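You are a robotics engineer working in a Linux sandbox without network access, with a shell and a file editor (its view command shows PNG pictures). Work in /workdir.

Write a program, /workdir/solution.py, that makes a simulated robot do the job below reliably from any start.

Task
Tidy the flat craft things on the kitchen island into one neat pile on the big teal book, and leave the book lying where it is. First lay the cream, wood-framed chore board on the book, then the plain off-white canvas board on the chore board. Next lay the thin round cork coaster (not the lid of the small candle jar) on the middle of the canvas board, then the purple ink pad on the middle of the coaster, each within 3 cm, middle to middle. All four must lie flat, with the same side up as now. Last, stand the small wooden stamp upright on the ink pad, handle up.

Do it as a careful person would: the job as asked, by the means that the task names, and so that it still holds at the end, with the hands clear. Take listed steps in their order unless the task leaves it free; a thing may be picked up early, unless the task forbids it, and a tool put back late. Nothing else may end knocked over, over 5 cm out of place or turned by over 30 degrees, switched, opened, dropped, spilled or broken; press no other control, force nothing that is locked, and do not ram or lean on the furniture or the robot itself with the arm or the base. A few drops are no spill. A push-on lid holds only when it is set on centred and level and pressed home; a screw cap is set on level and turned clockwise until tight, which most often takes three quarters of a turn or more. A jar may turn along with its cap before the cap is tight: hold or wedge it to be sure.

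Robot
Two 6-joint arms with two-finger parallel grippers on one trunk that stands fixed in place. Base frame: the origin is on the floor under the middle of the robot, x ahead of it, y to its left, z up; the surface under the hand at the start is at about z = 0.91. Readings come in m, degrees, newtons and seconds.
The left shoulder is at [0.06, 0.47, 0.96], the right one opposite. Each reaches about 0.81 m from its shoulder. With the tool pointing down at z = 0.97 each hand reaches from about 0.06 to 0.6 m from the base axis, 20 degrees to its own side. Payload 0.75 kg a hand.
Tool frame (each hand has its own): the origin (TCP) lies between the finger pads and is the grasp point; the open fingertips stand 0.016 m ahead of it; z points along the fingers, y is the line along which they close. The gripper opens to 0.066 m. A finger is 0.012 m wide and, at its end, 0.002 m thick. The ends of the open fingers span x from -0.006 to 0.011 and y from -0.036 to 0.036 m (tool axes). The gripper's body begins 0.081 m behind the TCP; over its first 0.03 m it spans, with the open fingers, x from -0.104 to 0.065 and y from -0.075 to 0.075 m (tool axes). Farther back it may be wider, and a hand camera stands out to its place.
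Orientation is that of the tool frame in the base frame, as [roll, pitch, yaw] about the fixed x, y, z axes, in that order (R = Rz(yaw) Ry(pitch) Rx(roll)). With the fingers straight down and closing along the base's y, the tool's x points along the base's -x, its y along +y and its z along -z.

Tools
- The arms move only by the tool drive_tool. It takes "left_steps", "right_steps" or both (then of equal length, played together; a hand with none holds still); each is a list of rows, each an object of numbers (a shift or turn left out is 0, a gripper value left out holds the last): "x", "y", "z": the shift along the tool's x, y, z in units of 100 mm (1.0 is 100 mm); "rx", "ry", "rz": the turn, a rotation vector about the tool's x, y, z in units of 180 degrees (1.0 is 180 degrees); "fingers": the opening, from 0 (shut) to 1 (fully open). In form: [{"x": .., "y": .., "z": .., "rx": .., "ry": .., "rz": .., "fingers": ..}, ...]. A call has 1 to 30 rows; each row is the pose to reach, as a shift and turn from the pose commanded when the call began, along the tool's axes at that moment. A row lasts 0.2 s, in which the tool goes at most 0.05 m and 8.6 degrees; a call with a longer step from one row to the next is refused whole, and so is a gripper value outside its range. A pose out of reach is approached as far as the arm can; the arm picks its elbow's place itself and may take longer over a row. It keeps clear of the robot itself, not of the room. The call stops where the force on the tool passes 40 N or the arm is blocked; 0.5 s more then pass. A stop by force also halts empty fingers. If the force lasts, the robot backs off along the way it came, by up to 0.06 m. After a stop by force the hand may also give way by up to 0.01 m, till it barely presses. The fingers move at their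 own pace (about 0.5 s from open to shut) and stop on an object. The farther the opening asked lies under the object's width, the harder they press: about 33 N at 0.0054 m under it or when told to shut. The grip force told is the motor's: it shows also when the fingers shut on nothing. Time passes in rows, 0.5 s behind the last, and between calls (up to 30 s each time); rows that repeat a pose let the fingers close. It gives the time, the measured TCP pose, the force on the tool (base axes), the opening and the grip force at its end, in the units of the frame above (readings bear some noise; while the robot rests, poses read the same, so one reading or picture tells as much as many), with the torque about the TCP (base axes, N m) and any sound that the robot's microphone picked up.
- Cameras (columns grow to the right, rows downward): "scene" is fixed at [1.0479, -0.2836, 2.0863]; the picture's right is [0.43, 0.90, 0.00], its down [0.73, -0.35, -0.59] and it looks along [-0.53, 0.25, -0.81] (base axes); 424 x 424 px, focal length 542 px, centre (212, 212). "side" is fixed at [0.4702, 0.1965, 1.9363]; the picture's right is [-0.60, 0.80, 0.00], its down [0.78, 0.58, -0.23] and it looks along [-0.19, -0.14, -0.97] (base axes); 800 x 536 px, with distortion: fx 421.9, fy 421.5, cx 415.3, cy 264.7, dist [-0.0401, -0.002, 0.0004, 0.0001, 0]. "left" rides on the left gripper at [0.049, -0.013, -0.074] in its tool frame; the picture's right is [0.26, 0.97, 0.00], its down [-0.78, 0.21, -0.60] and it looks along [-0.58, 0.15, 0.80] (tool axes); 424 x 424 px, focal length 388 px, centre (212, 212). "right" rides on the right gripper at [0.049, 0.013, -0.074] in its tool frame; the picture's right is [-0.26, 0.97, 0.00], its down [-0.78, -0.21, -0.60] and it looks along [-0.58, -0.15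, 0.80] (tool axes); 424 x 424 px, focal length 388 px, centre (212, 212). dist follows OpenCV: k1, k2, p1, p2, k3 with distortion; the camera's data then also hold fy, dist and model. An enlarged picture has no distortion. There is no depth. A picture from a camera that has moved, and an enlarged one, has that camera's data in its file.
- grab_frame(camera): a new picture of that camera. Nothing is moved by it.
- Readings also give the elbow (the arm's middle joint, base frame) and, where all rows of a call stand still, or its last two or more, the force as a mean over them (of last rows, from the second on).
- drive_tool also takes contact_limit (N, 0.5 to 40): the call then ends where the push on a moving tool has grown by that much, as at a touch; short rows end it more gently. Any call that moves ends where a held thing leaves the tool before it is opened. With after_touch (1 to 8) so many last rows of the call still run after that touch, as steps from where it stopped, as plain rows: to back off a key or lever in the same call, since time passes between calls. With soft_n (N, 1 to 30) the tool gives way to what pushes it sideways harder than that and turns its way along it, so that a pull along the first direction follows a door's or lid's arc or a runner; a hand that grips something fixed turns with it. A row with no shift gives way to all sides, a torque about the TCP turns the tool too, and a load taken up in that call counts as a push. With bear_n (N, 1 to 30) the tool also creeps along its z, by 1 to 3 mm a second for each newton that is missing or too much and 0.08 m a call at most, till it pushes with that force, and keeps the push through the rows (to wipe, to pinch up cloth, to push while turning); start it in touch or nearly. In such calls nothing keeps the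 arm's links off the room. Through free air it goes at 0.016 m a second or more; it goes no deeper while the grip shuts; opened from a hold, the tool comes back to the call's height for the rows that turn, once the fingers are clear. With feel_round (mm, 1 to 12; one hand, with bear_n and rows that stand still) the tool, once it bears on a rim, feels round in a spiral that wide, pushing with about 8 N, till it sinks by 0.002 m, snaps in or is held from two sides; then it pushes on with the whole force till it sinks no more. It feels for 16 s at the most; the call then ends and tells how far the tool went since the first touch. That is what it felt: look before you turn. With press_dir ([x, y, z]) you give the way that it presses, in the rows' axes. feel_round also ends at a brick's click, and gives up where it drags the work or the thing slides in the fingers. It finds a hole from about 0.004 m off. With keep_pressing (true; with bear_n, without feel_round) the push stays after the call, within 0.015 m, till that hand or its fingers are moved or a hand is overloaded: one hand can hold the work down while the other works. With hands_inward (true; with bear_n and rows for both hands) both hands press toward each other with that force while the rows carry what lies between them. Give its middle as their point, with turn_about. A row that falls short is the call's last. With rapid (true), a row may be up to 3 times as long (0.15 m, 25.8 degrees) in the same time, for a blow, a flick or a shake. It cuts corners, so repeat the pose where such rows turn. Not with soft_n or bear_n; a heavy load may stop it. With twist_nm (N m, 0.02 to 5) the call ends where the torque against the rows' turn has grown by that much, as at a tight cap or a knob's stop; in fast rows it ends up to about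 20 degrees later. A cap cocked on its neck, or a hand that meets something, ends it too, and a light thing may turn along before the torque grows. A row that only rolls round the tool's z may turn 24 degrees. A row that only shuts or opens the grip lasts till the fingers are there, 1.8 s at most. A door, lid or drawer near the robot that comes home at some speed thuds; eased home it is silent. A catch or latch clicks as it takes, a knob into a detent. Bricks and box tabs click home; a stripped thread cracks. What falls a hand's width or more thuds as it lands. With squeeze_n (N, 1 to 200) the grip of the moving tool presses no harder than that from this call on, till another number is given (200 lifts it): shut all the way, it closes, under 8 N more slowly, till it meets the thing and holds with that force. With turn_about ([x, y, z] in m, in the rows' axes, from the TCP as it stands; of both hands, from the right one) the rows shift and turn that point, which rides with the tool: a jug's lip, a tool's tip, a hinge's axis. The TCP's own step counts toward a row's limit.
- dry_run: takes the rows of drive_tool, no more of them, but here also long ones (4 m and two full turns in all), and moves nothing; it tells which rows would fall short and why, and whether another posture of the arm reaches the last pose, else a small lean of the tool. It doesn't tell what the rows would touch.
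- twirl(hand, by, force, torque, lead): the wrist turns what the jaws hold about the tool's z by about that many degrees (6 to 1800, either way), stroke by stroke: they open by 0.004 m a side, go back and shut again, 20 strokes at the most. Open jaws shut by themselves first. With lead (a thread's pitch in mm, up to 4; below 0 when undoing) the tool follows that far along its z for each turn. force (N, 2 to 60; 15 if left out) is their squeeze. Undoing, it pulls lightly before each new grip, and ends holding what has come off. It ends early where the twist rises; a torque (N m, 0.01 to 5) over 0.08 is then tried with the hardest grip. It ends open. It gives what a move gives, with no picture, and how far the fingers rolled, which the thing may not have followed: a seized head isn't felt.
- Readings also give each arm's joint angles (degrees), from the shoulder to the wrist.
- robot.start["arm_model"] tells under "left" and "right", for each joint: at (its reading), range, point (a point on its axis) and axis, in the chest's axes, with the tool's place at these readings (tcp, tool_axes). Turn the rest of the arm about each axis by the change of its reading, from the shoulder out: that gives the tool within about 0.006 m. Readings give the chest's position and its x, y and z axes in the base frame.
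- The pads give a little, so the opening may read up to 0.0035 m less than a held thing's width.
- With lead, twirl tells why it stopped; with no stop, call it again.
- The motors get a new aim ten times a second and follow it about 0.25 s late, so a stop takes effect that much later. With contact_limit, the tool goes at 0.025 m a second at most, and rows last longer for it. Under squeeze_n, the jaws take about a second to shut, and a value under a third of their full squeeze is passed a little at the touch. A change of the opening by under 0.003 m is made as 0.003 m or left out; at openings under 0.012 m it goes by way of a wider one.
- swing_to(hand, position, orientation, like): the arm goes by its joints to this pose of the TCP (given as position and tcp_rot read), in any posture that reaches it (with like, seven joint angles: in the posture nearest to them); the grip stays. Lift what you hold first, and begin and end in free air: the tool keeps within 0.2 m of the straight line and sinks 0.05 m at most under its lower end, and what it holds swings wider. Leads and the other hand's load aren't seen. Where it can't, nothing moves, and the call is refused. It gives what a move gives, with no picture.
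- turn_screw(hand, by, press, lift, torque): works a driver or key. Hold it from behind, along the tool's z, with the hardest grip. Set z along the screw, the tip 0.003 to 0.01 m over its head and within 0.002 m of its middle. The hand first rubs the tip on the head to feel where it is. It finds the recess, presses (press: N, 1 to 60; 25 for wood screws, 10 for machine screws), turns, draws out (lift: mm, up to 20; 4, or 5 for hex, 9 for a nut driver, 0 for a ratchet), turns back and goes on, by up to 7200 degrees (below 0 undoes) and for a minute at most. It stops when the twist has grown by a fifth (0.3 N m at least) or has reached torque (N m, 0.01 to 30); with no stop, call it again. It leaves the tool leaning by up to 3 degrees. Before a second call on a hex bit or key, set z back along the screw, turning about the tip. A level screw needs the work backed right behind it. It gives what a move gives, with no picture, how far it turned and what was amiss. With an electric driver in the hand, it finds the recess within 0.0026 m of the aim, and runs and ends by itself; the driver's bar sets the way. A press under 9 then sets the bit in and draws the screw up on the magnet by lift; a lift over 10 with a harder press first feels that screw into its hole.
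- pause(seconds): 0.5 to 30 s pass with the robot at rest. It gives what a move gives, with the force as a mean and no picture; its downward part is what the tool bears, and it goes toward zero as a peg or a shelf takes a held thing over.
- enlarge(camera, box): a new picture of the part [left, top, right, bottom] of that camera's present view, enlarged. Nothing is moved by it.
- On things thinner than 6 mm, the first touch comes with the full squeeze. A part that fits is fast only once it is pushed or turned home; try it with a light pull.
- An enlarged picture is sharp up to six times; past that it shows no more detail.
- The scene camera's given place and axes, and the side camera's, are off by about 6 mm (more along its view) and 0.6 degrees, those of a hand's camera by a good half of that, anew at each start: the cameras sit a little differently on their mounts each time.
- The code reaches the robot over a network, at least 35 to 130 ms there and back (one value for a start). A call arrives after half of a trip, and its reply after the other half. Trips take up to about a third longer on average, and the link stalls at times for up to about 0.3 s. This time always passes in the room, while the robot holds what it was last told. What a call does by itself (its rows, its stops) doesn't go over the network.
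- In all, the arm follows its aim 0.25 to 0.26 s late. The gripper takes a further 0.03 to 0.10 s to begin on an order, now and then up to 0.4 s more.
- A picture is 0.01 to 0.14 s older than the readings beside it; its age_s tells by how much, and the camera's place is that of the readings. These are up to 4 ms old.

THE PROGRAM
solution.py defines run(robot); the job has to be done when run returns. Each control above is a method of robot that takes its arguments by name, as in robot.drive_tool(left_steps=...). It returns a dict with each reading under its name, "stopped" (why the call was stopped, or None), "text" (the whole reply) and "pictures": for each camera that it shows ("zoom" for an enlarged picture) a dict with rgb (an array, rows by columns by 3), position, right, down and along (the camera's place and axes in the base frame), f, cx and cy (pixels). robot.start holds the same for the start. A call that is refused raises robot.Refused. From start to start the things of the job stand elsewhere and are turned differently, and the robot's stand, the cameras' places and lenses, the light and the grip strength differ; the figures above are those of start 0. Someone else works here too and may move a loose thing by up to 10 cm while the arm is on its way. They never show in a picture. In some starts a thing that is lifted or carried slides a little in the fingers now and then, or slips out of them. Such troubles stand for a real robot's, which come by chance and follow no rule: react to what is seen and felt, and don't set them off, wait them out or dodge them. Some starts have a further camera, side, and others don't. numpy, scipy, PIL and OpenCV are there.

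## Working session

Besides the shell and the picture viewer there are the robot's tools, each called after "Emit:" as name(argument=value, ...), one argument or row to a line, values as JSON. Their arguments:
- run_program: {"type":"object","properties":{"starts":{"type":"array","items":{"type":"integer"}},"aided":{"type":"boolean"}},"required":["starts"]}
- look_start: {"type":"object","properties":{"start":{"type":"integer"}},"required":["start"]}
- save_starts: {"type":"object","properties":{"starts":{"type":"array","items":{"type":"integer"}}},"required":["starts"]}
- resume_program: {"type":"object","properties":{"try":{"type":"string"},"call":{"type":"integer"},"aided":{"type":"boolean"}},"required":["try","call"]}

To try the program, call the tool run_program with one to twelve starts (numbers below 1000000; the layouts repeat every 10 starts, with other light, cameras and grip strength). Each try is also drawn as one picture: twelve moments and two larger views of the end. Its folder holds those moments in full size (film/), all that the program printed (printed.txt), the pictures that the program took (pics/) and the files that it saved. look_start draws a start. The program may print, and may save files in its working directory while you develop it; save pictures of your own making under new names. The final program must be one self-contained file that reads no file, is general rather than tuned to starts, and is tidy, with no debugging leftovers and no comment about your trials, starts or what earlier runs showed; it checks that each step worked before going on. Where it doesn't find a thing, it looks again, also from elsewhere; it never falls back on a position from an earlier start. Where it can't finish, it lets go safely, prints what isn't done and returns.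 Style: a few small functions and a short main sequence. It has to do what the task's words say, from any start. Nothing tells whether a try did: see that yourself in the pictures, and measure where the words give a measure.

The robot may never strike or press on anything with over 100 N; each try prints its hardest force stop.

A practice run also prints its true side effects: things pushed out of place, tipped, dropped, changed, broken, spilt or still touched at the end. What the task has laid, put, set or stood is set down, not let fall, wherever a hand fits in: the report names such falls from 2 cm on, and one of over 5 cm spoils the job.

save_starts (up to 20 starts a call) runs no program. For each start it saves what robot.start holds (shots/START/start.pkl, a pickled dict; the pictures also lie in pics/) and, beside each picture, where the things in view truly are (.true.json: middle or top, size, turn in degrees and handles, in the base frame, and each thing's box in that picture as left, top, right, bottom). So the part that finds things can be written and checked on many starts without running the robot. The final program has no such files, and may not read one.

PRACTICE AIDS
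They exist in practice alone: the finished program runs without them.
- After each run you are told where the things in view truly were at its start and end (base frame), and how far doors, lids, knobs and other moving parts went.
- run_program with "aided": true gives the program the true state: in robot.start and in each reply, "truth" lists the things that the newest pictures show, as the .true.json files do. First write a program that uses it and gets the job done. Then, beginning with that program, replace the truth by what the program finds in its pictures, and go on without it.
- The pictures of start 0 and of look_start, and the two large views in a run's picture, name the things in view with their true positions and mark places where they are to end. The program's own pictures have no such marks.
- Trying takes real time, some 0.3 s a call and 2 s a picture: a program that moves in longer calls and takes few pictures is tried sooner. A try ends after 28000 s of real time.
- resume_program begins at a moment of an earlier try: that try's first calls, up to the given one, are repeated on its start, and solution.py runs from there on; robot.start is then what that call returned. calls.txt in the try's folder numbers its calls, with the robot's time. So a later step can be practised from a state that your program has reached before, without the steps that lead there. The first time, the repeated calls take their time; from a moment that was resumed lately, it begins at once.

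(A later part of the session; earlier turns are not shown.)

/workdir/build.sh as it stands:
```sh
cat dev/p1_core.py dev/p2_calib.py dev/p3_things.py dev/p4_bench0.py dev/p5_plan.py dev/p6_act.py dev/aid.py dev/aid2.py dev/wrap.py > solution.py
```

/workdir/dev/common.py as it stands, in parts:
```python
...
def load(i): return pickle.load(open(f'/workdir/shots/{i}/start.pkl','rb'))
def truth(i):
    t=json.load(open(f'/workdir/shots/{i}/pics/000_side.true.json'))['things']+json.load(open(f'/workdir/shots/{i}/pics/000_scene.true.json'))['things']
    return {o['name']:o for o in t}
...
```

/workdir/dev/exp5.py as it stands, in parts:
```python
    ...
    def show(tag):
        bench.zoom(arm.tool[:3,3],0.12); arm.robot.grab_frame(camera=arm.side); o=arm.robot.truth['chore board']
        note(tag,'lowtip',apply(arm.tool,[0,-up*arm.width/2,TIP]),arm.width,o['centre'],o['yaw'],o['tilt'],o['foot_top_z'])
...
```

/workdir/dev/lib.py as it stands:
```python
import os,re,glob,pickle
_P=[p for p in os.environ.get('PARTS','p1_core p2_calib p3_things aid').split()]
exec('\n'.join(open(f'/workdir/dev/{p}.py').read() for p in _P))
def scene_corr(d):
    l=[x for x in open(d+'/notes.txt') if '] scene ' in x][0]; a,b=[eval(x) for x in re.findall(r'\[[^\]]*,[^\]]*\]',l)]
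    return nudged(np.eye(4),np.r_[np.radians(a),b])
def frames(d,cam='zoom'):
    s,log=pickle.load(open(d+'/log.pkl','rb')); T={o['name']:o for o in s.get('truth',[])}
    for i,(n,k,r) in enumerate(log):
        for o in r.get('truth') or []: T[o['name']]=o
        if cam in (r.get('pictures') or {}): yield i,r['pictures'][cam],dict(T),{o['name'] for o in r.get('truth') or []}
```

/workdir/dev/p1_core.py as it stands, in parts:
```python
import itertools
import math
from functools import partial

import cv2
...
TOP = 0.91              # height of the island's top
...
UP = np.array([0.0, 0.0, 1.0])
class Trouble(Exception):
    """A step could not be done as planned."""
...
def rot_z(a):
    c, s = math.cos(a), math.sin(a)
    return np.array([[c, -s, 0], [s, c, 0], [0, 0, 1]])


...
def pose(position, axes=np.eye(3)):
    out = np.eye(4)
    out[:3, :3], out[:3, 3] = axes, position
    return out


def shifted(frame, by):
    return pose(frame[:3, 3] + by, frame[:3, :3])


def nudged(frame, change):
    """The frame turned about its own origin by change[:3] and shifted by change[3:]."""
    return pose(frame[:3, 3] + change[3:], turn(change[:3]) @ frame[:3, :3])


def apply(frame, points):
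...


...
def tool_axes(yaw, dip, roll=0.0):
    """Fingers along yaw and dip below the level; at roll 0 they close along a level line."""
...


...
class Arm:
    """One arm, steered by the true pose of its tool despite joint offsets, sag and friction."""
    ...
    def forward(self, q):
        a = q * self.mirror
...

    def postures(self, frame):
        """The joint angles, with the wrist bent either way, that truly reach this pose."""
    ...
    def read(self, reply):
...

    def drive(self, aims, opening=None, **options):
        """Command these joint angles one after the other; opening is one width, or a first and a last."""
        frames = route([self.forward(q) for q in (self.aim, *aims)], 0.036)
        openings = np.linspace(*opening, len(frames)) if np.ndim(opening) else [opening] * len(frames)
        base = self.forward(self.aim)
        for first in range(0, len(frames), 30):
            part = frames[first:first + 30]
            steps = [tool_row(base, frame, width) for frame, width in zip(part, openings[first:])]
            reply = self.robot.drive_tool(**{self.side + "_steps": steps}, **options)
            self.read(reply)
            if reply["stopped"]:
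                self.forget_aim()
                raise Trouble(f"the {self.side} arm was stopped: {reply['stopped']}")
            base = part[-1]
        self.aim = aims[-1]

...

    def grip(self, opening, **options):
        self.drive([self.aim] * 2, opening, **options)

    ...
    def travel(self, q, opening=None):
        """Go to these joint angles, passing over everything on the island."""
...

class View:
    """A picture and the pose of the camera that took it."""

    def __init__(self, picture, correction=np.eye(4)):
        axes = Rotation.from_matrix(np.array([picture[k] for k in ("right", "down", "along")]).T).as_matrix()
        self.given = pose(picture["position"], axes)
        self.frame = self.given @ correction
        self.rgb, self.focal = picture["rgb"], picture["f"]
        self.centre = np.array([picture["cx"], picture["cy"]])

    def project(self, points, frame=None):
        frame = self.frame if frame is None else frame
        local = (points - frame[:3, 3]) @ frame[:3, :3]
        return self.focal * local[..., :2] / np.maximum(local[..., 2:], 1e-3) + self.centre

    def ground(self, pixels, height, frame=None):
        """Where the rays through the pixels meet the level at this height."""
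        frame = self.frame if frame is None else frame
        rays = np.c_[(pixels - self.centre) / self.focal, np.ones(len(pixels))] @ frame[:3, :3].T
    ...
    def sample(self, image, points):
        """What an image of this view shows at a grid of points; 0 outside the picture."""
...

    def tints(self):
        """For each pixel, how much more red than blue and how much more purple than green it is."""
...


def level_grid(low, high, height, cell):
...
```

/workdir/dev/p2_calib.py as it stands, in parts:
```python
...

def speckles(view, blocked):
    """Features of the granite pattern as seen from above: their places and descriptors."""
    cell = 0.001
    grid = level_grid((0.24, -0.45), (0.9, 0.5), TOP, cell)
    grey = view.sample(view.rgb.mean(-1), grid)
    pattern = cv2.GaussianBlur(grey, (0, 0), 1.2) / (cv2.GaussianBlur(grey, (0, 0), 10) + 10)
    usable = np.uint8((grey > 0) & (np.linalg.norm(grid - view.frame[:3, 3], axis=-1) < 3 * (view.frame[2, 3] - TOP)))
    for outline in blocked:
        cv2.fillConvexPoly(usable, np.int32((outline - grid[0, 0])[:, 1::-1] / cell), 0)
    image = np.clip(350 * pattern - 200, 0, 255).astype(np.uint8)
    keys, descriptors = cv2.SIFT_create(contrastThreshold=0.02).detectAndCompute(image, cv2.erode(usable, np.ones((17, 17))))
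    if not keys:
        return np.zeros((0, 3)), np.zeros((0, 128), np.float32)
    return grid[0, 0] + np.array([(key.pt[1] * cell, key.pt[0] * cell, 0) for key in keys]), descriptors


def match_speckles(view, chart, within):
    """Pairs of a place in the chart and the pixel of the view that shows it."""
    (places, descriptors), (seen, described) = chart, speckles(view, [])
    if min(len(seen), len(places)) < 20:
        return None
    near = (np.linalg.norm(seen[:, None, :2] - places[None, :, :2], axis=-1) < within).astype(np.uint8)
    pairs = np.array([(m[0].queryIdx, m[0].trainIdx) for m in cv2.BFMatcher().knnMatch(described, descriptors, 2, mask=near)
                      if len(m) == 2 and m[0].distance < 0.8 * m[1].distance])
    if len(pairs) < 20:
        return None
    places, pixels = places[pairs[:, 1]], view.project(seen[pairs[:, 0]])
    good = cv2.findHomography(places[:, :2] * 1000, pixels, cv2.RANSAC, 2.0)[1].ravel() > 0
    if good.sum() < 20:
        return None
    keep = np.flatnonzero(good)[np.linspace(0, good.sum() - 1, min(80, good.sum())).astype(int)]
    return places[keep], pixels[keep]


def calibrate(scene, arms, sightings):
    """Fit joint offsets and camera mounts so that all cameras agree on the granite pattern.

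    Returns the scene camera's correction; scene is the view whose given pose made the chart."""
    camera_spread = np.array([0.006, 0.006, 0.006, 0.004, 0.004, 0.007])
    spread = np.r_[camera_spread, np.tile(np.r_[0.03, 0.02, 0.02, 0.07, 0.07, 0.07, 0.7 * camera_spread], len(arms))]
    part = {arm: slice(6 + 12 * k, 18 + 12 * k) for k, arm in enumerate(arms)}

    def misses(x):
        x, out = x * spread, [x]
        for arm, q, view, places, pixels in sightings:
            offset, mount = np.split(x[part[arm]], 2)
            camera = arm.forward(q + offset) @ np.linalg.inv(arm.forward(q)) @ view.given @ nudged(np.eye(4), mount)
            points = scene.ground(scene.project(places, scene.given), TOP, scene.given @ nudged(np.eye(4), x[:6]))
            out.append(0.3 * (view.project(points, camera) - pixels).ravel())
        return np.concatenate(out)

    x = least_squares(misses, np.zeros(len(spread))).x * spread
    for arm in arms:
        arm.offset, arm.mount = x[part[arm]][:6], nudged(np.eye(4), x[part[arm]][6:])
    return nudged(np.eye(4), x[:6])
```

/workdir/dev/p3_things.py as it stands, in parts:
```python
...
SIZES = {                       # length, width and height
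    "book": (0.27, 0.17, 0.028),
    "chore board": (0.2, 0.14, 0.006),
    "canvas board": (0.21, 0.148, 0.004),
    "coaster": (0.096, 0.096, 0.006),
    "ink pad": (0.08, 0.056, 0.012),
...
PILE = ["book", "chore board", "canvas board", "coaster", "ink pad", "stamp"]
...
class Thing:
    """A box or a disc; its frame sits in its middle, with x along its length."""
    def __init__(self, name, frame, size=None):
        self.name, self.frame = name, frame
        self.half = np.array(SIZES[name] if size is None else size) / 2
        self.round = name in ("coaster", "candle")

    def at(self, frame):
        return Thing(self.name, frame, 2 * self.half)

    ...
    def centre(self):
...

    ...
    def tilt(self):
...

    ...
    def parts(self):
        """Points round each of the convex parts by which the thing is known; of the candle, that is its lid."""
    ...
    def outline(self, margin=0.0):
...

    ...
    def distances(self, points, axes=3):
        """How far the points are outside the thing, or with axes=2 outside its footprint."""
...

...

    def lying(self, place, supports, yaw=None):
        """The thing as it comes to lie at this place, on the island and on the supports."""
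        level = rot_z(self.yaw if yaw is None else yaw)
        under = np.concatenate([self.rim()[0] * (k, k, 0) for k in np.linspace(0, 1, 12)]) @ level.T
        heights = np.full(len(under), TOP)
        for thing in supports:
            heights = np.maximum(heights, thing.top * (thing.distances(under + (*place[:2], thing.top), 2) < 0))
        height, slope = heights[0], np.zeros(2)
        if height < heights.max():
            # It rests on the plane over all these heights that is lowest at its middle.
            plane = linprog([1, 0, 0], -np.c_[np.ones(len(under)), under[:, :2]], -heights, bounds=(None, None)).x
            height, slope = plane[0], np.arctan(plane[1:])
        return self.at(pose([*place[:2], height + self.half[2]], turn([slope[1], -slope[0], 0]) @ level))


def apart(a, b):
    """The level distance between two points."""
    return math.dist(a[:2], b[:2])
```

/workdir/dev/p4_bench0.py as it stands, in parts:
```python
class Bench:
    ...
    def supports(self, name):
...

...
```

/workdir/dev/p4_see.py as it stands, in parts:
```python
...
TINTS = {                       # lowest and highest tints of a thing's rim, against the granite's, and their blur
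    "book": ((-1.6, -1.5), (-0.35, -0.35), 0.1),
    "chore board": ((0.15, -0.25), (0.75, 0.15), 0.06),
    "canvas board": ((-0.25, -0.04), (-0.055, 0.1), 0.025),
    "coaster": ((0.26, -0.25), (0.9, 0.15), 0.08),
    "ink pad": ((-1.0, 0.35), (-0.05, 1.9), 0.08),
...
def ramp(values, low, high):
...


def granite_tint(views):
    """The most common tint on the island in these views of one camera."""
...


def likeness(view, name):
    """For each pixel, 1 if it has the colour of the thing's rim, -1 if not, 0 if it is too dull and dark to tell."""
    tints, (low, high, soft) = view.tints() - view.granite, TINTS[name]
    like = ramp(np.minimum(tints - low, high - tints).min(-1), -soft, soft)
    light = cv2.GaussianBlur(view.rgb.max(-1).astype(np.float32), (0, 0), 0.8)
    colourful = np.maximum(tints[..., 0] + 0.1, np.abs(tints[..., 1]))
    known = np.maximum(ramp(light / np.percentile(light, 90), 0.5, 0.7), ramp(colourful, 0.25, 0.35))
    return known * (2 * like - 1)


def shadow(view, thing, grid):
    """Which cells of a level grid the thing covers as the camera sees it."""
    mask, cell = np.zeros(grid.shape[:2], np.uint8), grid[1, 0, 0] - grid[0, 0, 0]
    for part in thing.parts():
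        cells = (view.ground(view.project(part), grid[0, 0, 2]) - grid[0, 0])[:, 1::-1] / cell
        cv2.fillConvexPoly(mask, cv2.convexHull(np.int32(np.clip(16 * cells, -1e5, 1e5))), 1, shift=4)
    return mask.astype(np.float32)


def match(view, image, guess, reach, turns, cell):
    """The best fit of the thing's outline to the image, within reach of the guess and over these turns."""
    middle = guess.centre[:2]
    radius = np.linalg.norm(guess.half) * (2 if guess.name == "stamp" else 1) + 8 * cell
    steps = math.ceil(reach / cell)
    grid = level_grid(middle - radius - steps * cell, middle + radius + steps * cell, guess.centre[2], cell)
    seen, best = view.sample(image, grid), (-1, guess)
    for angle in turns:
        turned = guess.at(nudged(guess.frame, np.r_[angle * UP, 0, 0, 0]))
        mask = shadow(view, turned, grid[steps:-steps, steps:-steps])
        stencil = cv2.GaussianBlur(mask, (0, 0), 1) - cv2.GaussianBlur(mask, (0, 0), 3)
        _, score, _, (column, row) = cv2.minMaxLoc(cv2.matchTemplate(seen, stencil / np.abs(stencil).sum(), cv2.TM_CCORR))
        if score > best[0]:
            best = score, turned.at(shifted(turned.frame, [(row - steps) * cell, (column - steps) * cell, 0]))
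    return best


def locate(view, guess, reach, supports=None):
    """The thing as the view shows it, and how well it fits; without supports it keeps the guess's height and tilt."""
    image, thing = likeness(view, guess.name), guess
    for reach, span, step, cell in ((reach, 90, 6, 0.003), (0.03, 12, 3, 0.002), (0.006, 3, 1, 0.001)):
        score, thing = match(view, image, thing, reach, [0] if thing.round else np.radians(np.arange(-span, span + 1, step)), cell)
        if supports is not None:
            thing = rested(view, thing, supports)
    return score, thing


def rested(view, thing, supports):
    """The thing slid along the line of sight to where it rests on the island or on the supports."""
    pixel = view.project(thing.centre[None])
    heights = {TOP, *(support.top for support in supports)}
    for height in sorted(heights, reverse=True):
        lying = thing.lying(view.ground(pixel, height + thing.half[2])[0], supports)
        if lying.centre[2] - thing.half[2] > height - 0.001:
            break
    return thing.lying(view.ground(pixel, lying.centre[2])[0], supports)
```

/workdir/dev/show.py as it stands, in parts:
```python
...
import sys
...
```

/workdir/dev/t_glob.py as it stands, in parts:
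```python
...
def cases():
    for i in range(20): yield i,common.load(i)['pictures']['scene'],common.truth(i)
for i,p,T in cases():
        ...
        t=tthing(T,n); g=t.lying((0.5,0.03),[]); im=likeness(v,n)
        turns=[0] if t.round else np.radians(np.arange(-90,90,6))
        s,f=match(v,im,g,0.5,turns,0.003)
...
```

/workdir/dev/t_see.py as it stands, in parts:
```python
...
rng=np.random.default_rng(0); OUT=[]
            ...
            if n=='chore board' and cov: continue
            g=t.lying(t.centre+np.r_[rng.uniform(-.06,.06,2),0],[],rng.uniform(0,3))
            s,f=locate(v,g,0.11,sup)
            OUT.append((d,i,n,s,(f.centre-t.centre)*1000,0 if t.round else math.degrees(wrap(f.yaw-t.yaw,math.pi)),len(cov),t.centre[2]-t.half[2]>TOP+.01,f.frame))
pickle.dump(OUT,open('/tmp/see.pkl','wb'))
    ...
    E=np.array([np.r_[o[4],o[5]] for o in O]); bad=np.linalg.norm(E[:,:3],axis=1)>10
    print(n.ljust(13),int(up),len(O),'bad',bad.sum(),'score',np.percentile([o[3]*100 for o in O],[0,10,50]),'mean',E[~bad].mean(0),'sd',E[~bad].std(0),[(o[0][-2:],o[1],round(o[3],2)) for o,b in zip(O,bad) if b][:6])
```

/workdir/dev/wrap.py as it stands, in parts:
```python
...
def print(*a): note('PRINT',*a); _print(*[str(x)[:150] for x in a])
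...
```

```bash
cd /workdir; python3 - <<'E'
s=open('dev/p2_calib.py').read()
s=s.replace('np.r_[0.03, 0.02, 0.02, 0.07, 0.07, 0.07, 0.7 * camera_spread]','np.r_[0.02, 0.01, 0.01, 0.05, 0.05, 0.05, 0.7 * camera_spread]').replace('0.3 * (view.project','0.2 * (view.project')
open('dev/p2_calib.py','w').write(s)
s=open('dev/p4_see.py').read()
a=s.index('def match('); b=s.index('def rested')
s=s[:a]+'''def match(view, image, guess, reach, turns, cell, combine):
    """The best fit of the thing's outline to the image, within reach of the guess and over these turns.

    combine makes one score of how well the bands inside and outside the outline fit."""
    steps = math.ceil(reach / cell)
    span = np.linalg.norm(guess.half) * (2 if guess.name == "stamp" else 1) + (8 + steps) * cell
    grid = level_grid(guess.centre[:2] - span, guess.centre[:2] + span, guess.centre[2], cell)
    seen, best = view.sample(image, grid), (-np.inf, guess)
    for angle in [0] if guess.round else np.radians(turns):
        turned = guess.at(nudged(guess.frame, np.r_[angle * UP, 0, 0, 0]))
        mask = shadow(view, turned, grid[steps:-steps, steps:-steps])
        stencil = cv2.GaussianBlur(mask, (0, 0), 1) - cv2.GaussianBlur(mask, (0, 0), 3)
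        bands = [band / (np.abs(band).sum() + 1e-6) for band in (np.maximum(stencil, 0), np.minimum(stencil, 0))]
        _, score, _, (column, row) = cv2.minMaxLoc(combine(*(cv2.matchTemplate(seen, band, cv2.TM_CCORR) for band in bands)))
        if score > best[0]:
            best = score, turned.at(shifted(turned.frame, [(row - steps) * cell, (column - steps) * cell, 0]))
    return best


def locate(view, guess, reach, turn_by, supports=None):
    """How well the view shows the thing near the guess, and where; without supports it keeps its height and tilt."""
    image, thing = likeness(view, guess.name), guess
    for reach, turns, cell in ((reach, range(-turn_by, turn_by + 1, 6), 0.003), (0.012, range(-6, 7, 3), 0.002)):
        score, thing = match(view, image, thing, reach, turns, cell, np.minimum)
        thing = thing if supports is None else rested(view, thing, supports)
    return score, match(view, image, thing, 0.006, range(-3, 4), 0.001, np.add)[1]


'''+s[b:]
open('dev/p4_see.py','w').write(s)
s=open('dev/t_glob.py').read()
s=s.replace("turns=[0] if t.round else np.radians(np.arange(-90,90,6))","turns=range(-90,90,6)").replace("0.003)","0.003,np.minimum)")
s=s.replace("    for i in range(20): yield i,common.load(i)['pictures']['scene'],common.truth(i)","    for i in range(20): yield i,common.load(i)['pictures']['scene'],common.truth(i)")
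open('dev/t_glob.py','w').write(s)
s=open('dev/t_see.py').read()
s=s.replace("rng.uniform(0,3))","t.yaw+rng.uniform(-.25,.25))").replace("s,f=locate(v,g,0.11,sup)","""s,f=locate(v,g,0.11,18,sup)
            m=np.zeros((424,424),np.uint8); cv2.fillConvexPoly(m,cv2.convexHull(np.int32(v.project(np.concatenate(f.parts())))),1); m=cv2.dilate(m,np.ones((15,15)))
            v2=View(dict(p,rgb=p['rgb']*(1-m[...,None])),C); v2.granite=G; s2=locate(v2,g,0.11,90,sup)[0]""").replace("f.frame))","f.frame,s2))").replace("'mean',E","'false',np.percentile([o[9]*100 for o in O],[50,90,100]),'mean',E")
open('dev/t_see.py','w').write(s)
E
python3 dev/t_glob.py;  python3 dev/t_see.py 2 runs/00[67]_*
```

```text
0 book 56/1 chore 32/8 canva 87/26 coast 85/11 ink p 83/9 stamp 26/26 BAD[ 53. -26.] candl 67/21
1 book 52/2 chore 52/4 canva 52/15 coast 37/5 ink p 56/3 stamp 35/35 BAD[ 55. -34.] candl 61/61 BAD[ 48. -27.]
2 book 52/1 chore 46/8 canva 64/18 coast 68/2 ink p 63/3 stamp 31/31 BAD[ 52. -30.] candl 57/57 BAD[ 45. -27.]
3 book 42/1 chore 14/11 canva 73/20 coast 84/7 ink p 76/7 stamp 27/27 BAD[ 55. -33.] candl 46/46 BAD[ 43. -37.]
4 book 56/2 chore 35/5 canva 70/22 coast 66/10 ink p 63/10 stamp 46/31 candl 48/30
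5 book 56/0 chore 50/9 canva 63/26 coast 67/12 ink p 64/0 stamp 33/28 candl 52/27
6 book 44/0 chore 43/13 canva 63/15 coast 62/6 ink p 71/0 stamp 46/25 candl 54/44
7 book 37/0 chore 18/3 canva 70/22 coast 73/1 ink p 76/0 stamp 28/28 BAD[ 57. -25.] candl 52/52 BAD[ 48. -33.]
8 book 26/0 chore 22/9 canva 64/13 coast 47/0 ink p 65/2 stamp 26/26 BAD[ 53. -25.] candl 62/38 BAD[ 50. -32.]
9 book 58/0 chore 38/9 canva 68/11 coast 67/4 ink p 61/0 stamp 34/25 candl 43/39
10 book 26/0 chore 28/7 canva 73/32 coast 78/11 ink p 81/0 stamp 70/29 candl 54/22
11 book 38/0 chore 30/8 canva 71/13 coast 70/7 ink p 79/0 stamp 57/28 candl 44/27
12 book 19/0 chore 16/0 canva 45/29 coast 67/0 ink p 70/0 stamp 60/29 candl 39/31
13 book 36/0 BAD[50.  3.] chore 41/6 canva 83/16 coast 87/9 ink p 78/8 stamp 33/33 BAD[ 57. -35.]
14 book 34/0 chore 13/6 BAD[20. 36.] canva 77/22 coast 74/13 ink p 76/0 stamp 60/30 candl 37/37 BAD[ 42. -34.]
15 book 53/0 chore 35/8 canva 61/25 coast 74/8 ink p 80/9 stamp 31/31 BAD[ 54. -27.] candl 59/23
16 book 31/0 BAD[39. 16.] chore 9/9 canva 65/26 coast 62/5 ink p 56/0 stamp 56/27 candl 56/56 BAD[ 48. -31.]
17 book 58/1 chore 35/9 canva 64/24 coast 73/8 ink p 58/8 stamp 27/27 BAD[ 56. -32.] candl 53/53 BAD[ 49. -29.]
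18 book 37/0 chore 31/8 canva 73/27 coast 76/0 ink p 85/0 stamp 45/29 candl 44/28
19 book 42/0 chore 43/18 canva 82/21 coast 71/2 ink p 71/2 stamp 30/25 candl 48/53
chore board   0 54 bad 3 score [22.  24.6 46.1] false [0.  0.3 3. ] mean [-2.3  0.6  0.  -0.1] sd [2.8 3.3 0.  0.6] [('11', 42, 0.23), ('14', 42, 0.22), ('15', 42, 0.23)]
chore board   1 54 bad 0 score [25.8 28.3 39.4] false [0.  0.  0.3] mean [-2.7 -0.3  0.  -0. ] sd [3.2 3.2 0.  0.7] []
canvas board  0 35 bad 1 score [16.  31.8 58.3] false [ 2.6  8.7 21.2] mean [-2.4 -0.1  0.  -0.1] sd [4.4 3.2 0.  0.6] [('16', 110, 0.16)]
canvas board  1 63 bad 0 score [34.5 37.1 58.3] false [ 0.  13.8 20.5] mean [-1.4  0.6  0.   0.1] sd [2.6 2.6 0.  0.6] []
coaster       0 47 bad 0 score [34.1 48.4 61.7] false [ 0.  11.9 25.8] mean [-3.   0.1  0.   0. ] sd [3.3 3.  0.  0. ] []
coaster       1 59 bad 12 score [-5.1  0.  24.3] false [ 0.   2.3 11.1] mean [-2.5  0.6  0.   0. ] sd [2.9 2.8 0.  0. ] [('t3', 259, 0.0), ('t3', 266, 0.0), ('t3', 268, 0.0), ('t3', 292, 0.0), ('16', 244, 0.0), ('16', 248, 0.0)]
ink pad       0 45 bad 0 score [48.9 61.5 73.7] false [0.  0.  4.1] mean [-0.9  0.4  0.  -0.3] sd [3.3 3.8 0.  0.9] []
ink pad       1 33 bad 0 score [27.6 32.5 47.2] false [0.  0.  1.4] mean [-3.8  0.5  0.  -0.2] sd [1.9 2.2 0.  0.8] []
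stamp         0 69 bad 1 score [36.1 43.1 71.3] false [ 0.   0.1 16.3] mean [-2.  -0.8  0.   0.7] sd [2.6 4.2 0.  4.6] [('t6', 101, 0.42)]
stamp         1 11 bad 1 score [22.7 41.8 51.2] false [12.5 20.5 22.2] mean [-3.2 -0.1 -0.1  5.4] sd [1.3 1.5 0.3 3. ] [('t3', 303, 0.23)]
candle        0 2 bad 0 score [45.5 46.2 49.3] false [23.4 27.2 28.1] mean [-5.1 -1.6  0.   0. ] sd [0.1 5.1 0.  0. ] []
```

```bash
cd /workdir; python3 dev/show.py "(np.linalg.norm(o[4])>10 and o[2]!='coaster') or (o[2]=='coaster' and o[3]<.05 and o[1]==259)" 7
```

```text
(no output)
```

View /tmp/s.png

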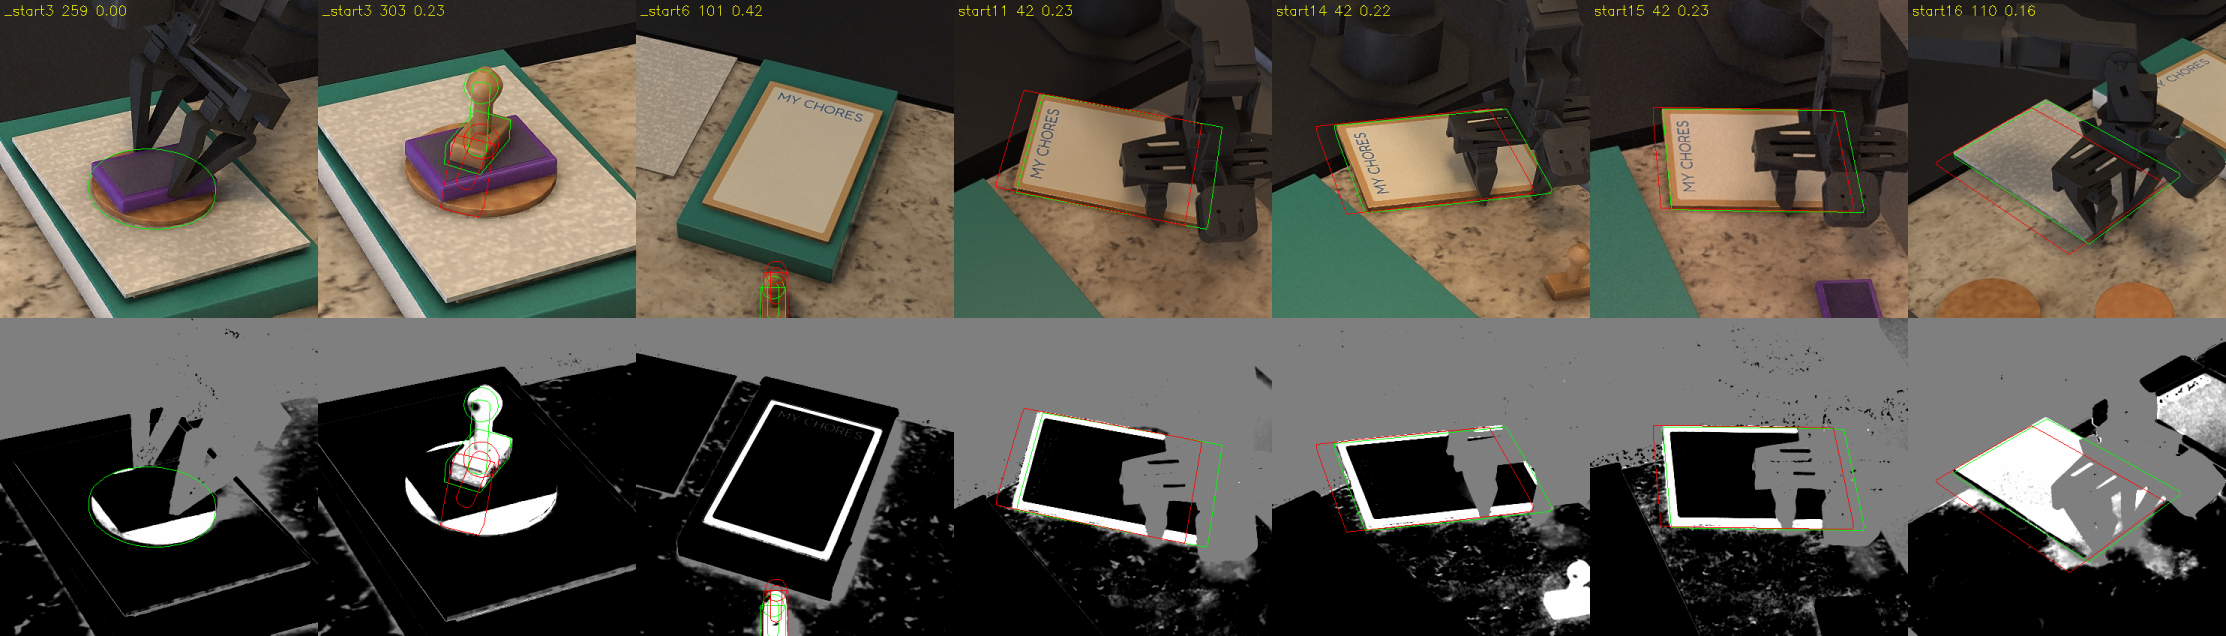

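```bash
cd /workdir
cat > /tmp/a.py <<'E'
exec(open('/workdir/dev/lib.py').read())
np.set_printoptions(precision=2,suppress=True,linewidth=200)
O=[]
for d in sorted(glob.glob('/workdir/runs/00[67]_*')):
    s,log=pickle.load(open(d+'/log.pkl','rb'))
    for i,(n,k,r) in enumerate(log):
        for side in('left','right'):
            if side+'_steps' in k:
                T=pose(r[side+'_position'],Rotation.from_euler('xyz',r[side+'_tcp_rot'],degrees=True).as_matrix()); w=apply(T,(0,0,-.2))-(0.06,0.47 if side=='left' else -.47,.96)
                O.append((round(np.linalg.norm(r[side+'_ft_force'])),d[-7:],i,side,np.array(r[side+'_ft_force']),np.hypot(*w[:2]).round(3),np.linalg.norm(w).round(3),r[side+'_joint angles'][5]))
O.sort(key=lambda o:-o[0])
for o in O[:14]: print(*o)
print(len(O),np.percentile([o[0] for o in O],[50,90,99]))
E
python3 /tmp/a.py
```

```text
40 start10 109 right [32.9 21.8  4.7] 0.567 0.591 94.6
38 start10 111 right [31.6 19.1  6.6] 0.556 0.58 90.2
38 start11 87 left [ 25.7 -27.6   5.5] 0.565 0.592 72.6
38 start14 95 right [29.4 23.4  2.8] 0.56 0.585 75.1
37 start11 88 left [ 25.2 -26.3   4.6] 0.564 0.591 72.0
37 start14 94 right [29.2 21.8  3.1] 0.562 0.587 76.1
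37 start16 107 right [28.5 22.6  3.8] 0.562 0.586 90.0
37 start17 285 left [-33.9  10.  -10.4] 0.542 0.587 56.8
36 start10 164 left [ 23.7 -26.7   4. ] 0.558 0.587 71.1
36 start11 89 left [ 24.1 -26.9   4.4] 0.559 0.584 69.8
36 start15 222 right [-13.6 -32.1  -7.8] 0.56 0.591 75.2
36 start18 147 right [-10.3 -33.3  -7.8] 0.563 0.592 84.2
36 start18 149 right [ 8.8 34.7  4.1] 0.55 0.578 82.2
36 start18 206 right [-15.2 -31.7  -8.4] 0.562 0.593 75.3
1362 [11.   26.9  35.39]
```

```bash
cd /workdir; mkdir -p dev/old/v2; cp dev/p*.py dev/aid*.py dev/old/v2/; python3 - <<'E'
s=open('dev/p1_core.py').read()
s=s.replace('''import itertools
import math
from functools import partial
''','''import heapq
import itertools
import math
from collections import Counter
from contextlib import suppress
from functools import partial
''')
a=s.index('class View:'); b=s.index('    def project(self')
s=s[:a]+'''class View:
    """A picture and the pose of the camera that took it."""

    def __init__(self, picture, mount=np.eye(4), granite=None):
        axes = Rotation.from_matrix(np.array([picture[k] for k in ("right", "down", "along")]).T).as_matrix()
        self.given = pose(picture["position"], axes)
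        self.frame = self.given @ mount
        self.rgb, self.focal, self.granite = picture["rgb"], picture["f"], granite
        self.centre = np.array([picture["cx"], picture["cy"]])

'''+s[b:]
s=s.replace('''    def drive(self, aims, opening=None, **options):''','''    def drive(self, aims, opening=None):''').replace('''steps}, **options)''','''steps})''')
s=s.replace('''    def grip(self, opening, **options):
        self.drive([self.aim] * 2, opening, **options)''','''    def grip(self, opening):
        self.drive([self.aim] * 2, opening)''')
open('dev/p1_core.py','w').write(s)

s=open('dev/p4_see.py').read()
a=s.index('def likeness'); b=s.index('def shadow')
s=s[:a]+'''def likeness(view, thing, others):
    """For each pixel, 1 if it has the colour of the thing's rim, -1 if not, and 0 where there is no telling."""
    tints, (low, high, soft) = view.tints() - view.granite, TINTS[thing.name]
    like = ramp(np.minimum(tints - low, high - tints).min(-1), -soft, soft)
    light = cv2.GaussianBlur(view.rgb.max(-1).astype(np.float32), (0, 0), 0.8)
    colourful = np.maximum(tints[..., 0] + 0.1, np.abs(tints[..., 1]))
    known = np.maximum(ramp(light / np.percentile(light, 90), 0.5, 0.7), ramp(colourful, 0.25, 0.35))
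    clear = np.ones(light.shape, np.uint8)
    for other in sorted(others, key=lambda other: other.top):
        misleads = other.covers(thing) or {other.name, thing.name} <= WOODEN
        corners = np.r_[other.outline(0.004), other.outline(0.004) - 2 * other.half[2] * UP]
        cv2.fillConvexPoly(clear, cv2.convexHull(np.int32(view.project(corners))), int(not misleads))
    return clear * known * (2 * like - 1)


'''+s[b:]
a=s.index('def match('); b=s.index('def rested')
s=s[:a]+'''def match(view, image, guess, reach, turns, cell):
    """The best fit of the thing's outline to the image, within reach of the guess and over these turns.

    Its score is the lower of those of the bands just inside and just outside the outline."""
    steps = math.ceil(reach / cell)
    span = np.linalg.norm(guess.half) * (2 if guess.name == "stamp" else 1) + (8 + steps) * cell
    grid = level_grid(guess.centre[:2] - span, guess.centre[:2] + span, guess.centre[2], cell)
    shifts = (np.indices((2 * steps + 1,) * 2) - steps) * cell
    seen, doubt, fits = view.sample(image, grid), 0.06 * ramp(np.hypot(*shifts), 0.003, 0.03), []
    for angle in [0] if guess.round else np.radians(turns):
        turned = nudged(guess.frame, np.r_[angle * UP, 0, 0, 0])
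        mask = shadow(view, guess.at(turned), grid[steps:-steps, steps:-steps])
        stencil = cv2.GaussianBlur(mask, (0, 0), 1) - cv2.GaussianBlur(mask, (0, 0), 3)
        inside, outside = (cv2.matchTemplate(seen, band / (np.abs(band).sum() + 1e-6), cv2.TM_CCORR)
                           for band in (np.maximum(stencil, 0), np.minimum(stencil, 0)))
        _, merit, _, (column, row) = cv2.minMaxLoc(inside + np.minimum(outside, 3 * inside) - doubt)
        fits.append((merit, min(inside[row, column], outside[row, column]), shifted(turned, [*shifts[:, row, column], 0])))
    _, score, frame = max(fits, key=lambda fit: fit[0])
    return score, guess.at(frame)


def locate(view, guess, others, reach=0.11, turn_by=90, held=False):
    """How well the view shows the thing near the guess, and where. A held thing keeps its height and tilt."""
    image, thing = likeness(view, guess, others), guess
    for reach, turns, cell in ((reach, range(-turn_by, turn_by + 1, 6), 0.003), (0.012, range(-6, 7, 3), 0.002)):
        score, thing = match(view, image, thing, reach, turns, cell)
        thing = thing if held else rested(view, thing, supports(thing, others))
    return score, match(view, image, thing, 0.006, range(-3, 4), 0.001)[1]


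'''+s[b:]
s=s.replace('''0.08),
}
''','''0.08),
}
WOODEN = {"chore board", "coaster", "stamp", "candle"}
''')
s=s.replace('def rested(view, thing, supports):','def rested(view, thing, below):').replace('for support in supports)','for support in below)').replace('[0], supports)','[0], below)').replace('or on the supports','or on the things below')
open('dev/p4_see.py','w').write(s)

s=open('dev/p3_things.py').read()
s=s.replace('''    def lying(self, place, supports, yaw=None):
        """The thing as it comes to lie at this place, on the island and on the supports."""
        level = rot_z(self.yaw if yaw is None else yaw)
''','''    def covers(self, other):
        return self.rank > other.rank and self.top > other.top and other.distances(self.centre, 2) < 0

    def lying(self, place, below=()):
        """The thing as it comes to lie at this place, on the island and on the things below."""
        level = rot_z(self.yaw)
''').replace('for thing in supports:','for thing in below:')
s=s.replace('''        self.round = name in ("coaster", "candle")
''','''        self.round = name in ("coaster", "candle")
        self.rank = PILE.index(name) if name in PILE else -1
''')
s=s.replace('''def apart(a, b):''','''def supports(thing, others):
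    """Those of the others that come below the thing in the pile."""
    return [other for other in others if 0 <= other.rank < thing.rank]


def apart(a, b):''')
open('dev/p3_things.py','w').write(s)
E
git -C /workdir status >/dev/null 2>&1; rm -f dev/p4_bench0.py dev/p5_flat.py
cat > dev/p4b_bench.py <<'E'


class Bench:
    """The robot at the island and what it has seen there."""

    TILES = np.array([(0.45, 0.22, TOP), (0.45, -0.2, TOP), (0.68, 0.15, TOP)])     # middles of the enlarged pictures
    LOOKOUTS = [((0.5, 0.22, 1.08), (-20, 80, 0)), ((0.42, 0.3, 1.1), (-60, 85, 50)),
                ((0.38, 0.25, 1.12), (0, 40, 90)), ((0.48, 0.1, 1.12), (-50, 45, 80))]      # of the left hand
    SURE, LIKELY = 0.25, 0.12       # scores of a thing seen in full, and of one partly hidden by a hand

    def __init__(self, robot):
        self.robot = robot
        self.arms = [Arm(robot, side) for side in ("left", "right")]
        self.mount = np.eye(4)      # the scene camera's true pose in its given one
        self.granite, self.things, self.edge = {}, {}, None

    def others(self, name):
        return [thing for thing in self.things.values() if thing.name != name]

    def obstacles(self, name):
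        return [Thing("island", pose([self.edge + 0.5, 0, TOP - 0.3]), (1, 2, 0.6)),
                Thing("robot's plate", pose([0, 0, 0.735]), (0.37, 1.2, 0.2)), *self.others(name)]

    def park(self):
        for arm in self.arms:
            arm.park()

    def zoom(self, point, radius):
        """An enlarged picture of what the scene camera sees round a point."""
        scene = View(self.robot.start["pictures"]["scene"], self.mount)
        size = np.array(scene.rgb.shape[1::-1])
        half = min(size.min() / 2, radius * scene.focal / np.linalg.norm(point - scene.frame[:3, 3]))
        middle = np.clip(scene.project(point), half, size - half)
        reply = self.robot.enlarge(camera="scene", box=np.r_[middle - half, middle + half].tolist())
        return View(reply["pictures"]["zoom"], self.mount, self.granite.get("scene"))

    def close_up(self, thing):
        return self.zoom(thing.centre, np.linalg.norm(thing.half) + 0.09)

    def hand_view(self, arm):
        view = View(self.robot.grab_frame(camera=arm.side)["pictures"][arm.side], arm.mount, self.granite.get(arm.side))
        view.frame = arm.tool @ np.linalg.inv(arm.forward(arm.q)) @ view.frame
        return view

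    def lookouts(self, arm):
        """Take the hand round over the island, with a view from each stop."""
        for (x, y, z), (yaw, dip, roll) in self.LOOKOUTS:
            side = -arm.inward
            frame = pose([x, side * y, z], tool_axes(*np.radians([side * yaw, dip, side * roll])))
            arm.travel(min(arm.postures(frame), key=lambda q: np.abs(q - arm.q).sum()))
            arm.read(self.robot.pause(seconds=0.5))
            yield self.hand_view(arm)
        arm.park()

    def survey(self):
        """Find the things, calibrate the arms and cameras on the granite, and find the island's front edge."""
        self.park()
        tiles = [self.zoom(point, 0.24) for point in self.TILES]
        self.granite["scene"] = granite_tint(tiles)
        for name in SIZES:
            self.search(name, tiles)
        chart, sightings = chart_speckles(tiles, self.TILES, self.things.values()), []
        for arm in self.arms:
            views = [(view, arm.q) for view in self.lookouts(arm)]
            self.granite[arm.side] = granite_tint([view for view, _ in views])
            found = [(arm, q, view, *pairs) for view, q in views if (pairs := match_speckles(view, chart))]
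            if len(found) < 2:
                raise Trouble(f"the {arm.side} hand's camera can't make out the island")
            sightings += found
        self.mount = calibrate(tiles[0], self.arms, sightings)
        self.edge = front_edge([self.zoom(point, 0.24) for point in self.TILES[:2]])

    def check(self, guess):
        """Look closely for a thing near the guess, and keep its place if it is there."""
        score, thing = locate(self.close_up(guess), guess, self.others(guess.name))
        seen_note('check', score, thing)
        if score > self.SURE:
            self.things[thing.name] = thing
        return score > self.SURE

    def search(self, name, views):
        """Look for a thing all over these views, and closely at the likeliest places."""
        anywhere, fits = Thing(name, np.eye(4)).lying((0.5, 0.03)), []
        for view in views:
            view.granite = view.granite if view.granite is not None else self.granite["scene"]
            fits.append(locate(view, anywhere, self.others(name), reach=0.45))
        fits = sorted((fit for fit in fits if fit[0] > self.LIKELY), key=lambda fit: -fit[0])
        return any(self.check(thing) for _, thing in fits)

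    def find(self, name):
        """With the arms parked, look where the thing was, then all over the island, then with the hands' cameras."""
        if name in self.things and self.check(self.things[name]):
            return
        if name in self.things and any(other.covers(self.things[name]) for other in self.others(name)):
            return
        if self.search(name, [self.zoom(point, 0.24) for point in self.TILES]) or name not in PILE:
            return
        if not any(self.search(name, list(self.lookouts(arm))) for arm in self.arms):
            self.things.pop(name, None)

    def glance(self, guess, arm=None, held=False):
        """Where a thing is with a hand at it, as that hand's camera sees it if an arm is given, else the scene camera."""
        for camera in [partial(self.hand_view, arm)] * bool(arm) + [partial(self.close_up, guess)]:
            score, thing = locate(camera(), guess, self.others(guess.name), turn_by=18, held=held)
            seen_note('glance ' + camera.func.__name__, score, thing)
            if score > self.LIKELY:
                return thing
        return guess
E
python3 - <<'E'
s=open('/workdir/dev/p2_calib.py').read()
s=s.replace('def speckles(view, blocked):','def speckles(view, things=()):').replace('''    for outline in blocked:
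        cv2.fillConvexPoly(usable, np.int32((outline - grid[0, 0])[:, 1::-1] / cell), 0)''','''    for thing in things:
        cv2.fillConvexPoly(usable, np.int32((thing.outline(0.015) - grid[0, 0])[:, 1::-1] / cell), 0)''')
s=s.replace('''def match_speckles(view, chart, within):''','''def chart_speckles(views, middles, things):
    """The speckles of the bare granite, each from the view whose middle is nearest."""
    parts = []
    for k, view in enumerate(views):
        places, descriptors = speckles(view, things)
        own = np.linalg.norm(places[:, None] - middles, axis=-1).argmin(axis=1) == k
        parts.append((places[own], descriptors[own]))
    return [np.concatenate(each) for each in zip(*parts)]


def match_speckles(view, chart):''').replace('speckles(view, [])','speckles(view)').replace('< within)','< 0.09)')
open('/workdir/dev/p2_calib.py','w').write(s)
s=open('/workdir/dev/p4_see.py').read()
s=s.replace('''def likeness(''','''def front_edge(views):
    """The x at which the dark gap before the robot gives way to the island."""
    grid = level_grid((0.18, -0.38), (0.42, 0.3), TOP, 0.001)
    steps = 0
    for view in views:
        red = view.sample(view.rgb[..., 0] + 1.0, grid)
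        rise = (red[2:] - red[:-2]) * (view.sample(np.ones(view.rgb.shape[:2]), grid)[:-2] == 1)
        steps += rise.sum(axis=1)
    return grid[1 + steps.argmax(), 0, 0]


def likeness(''')
open('/workdir/dev/p4_see.py','w').write(s)
E
```

```text
(no output)
```

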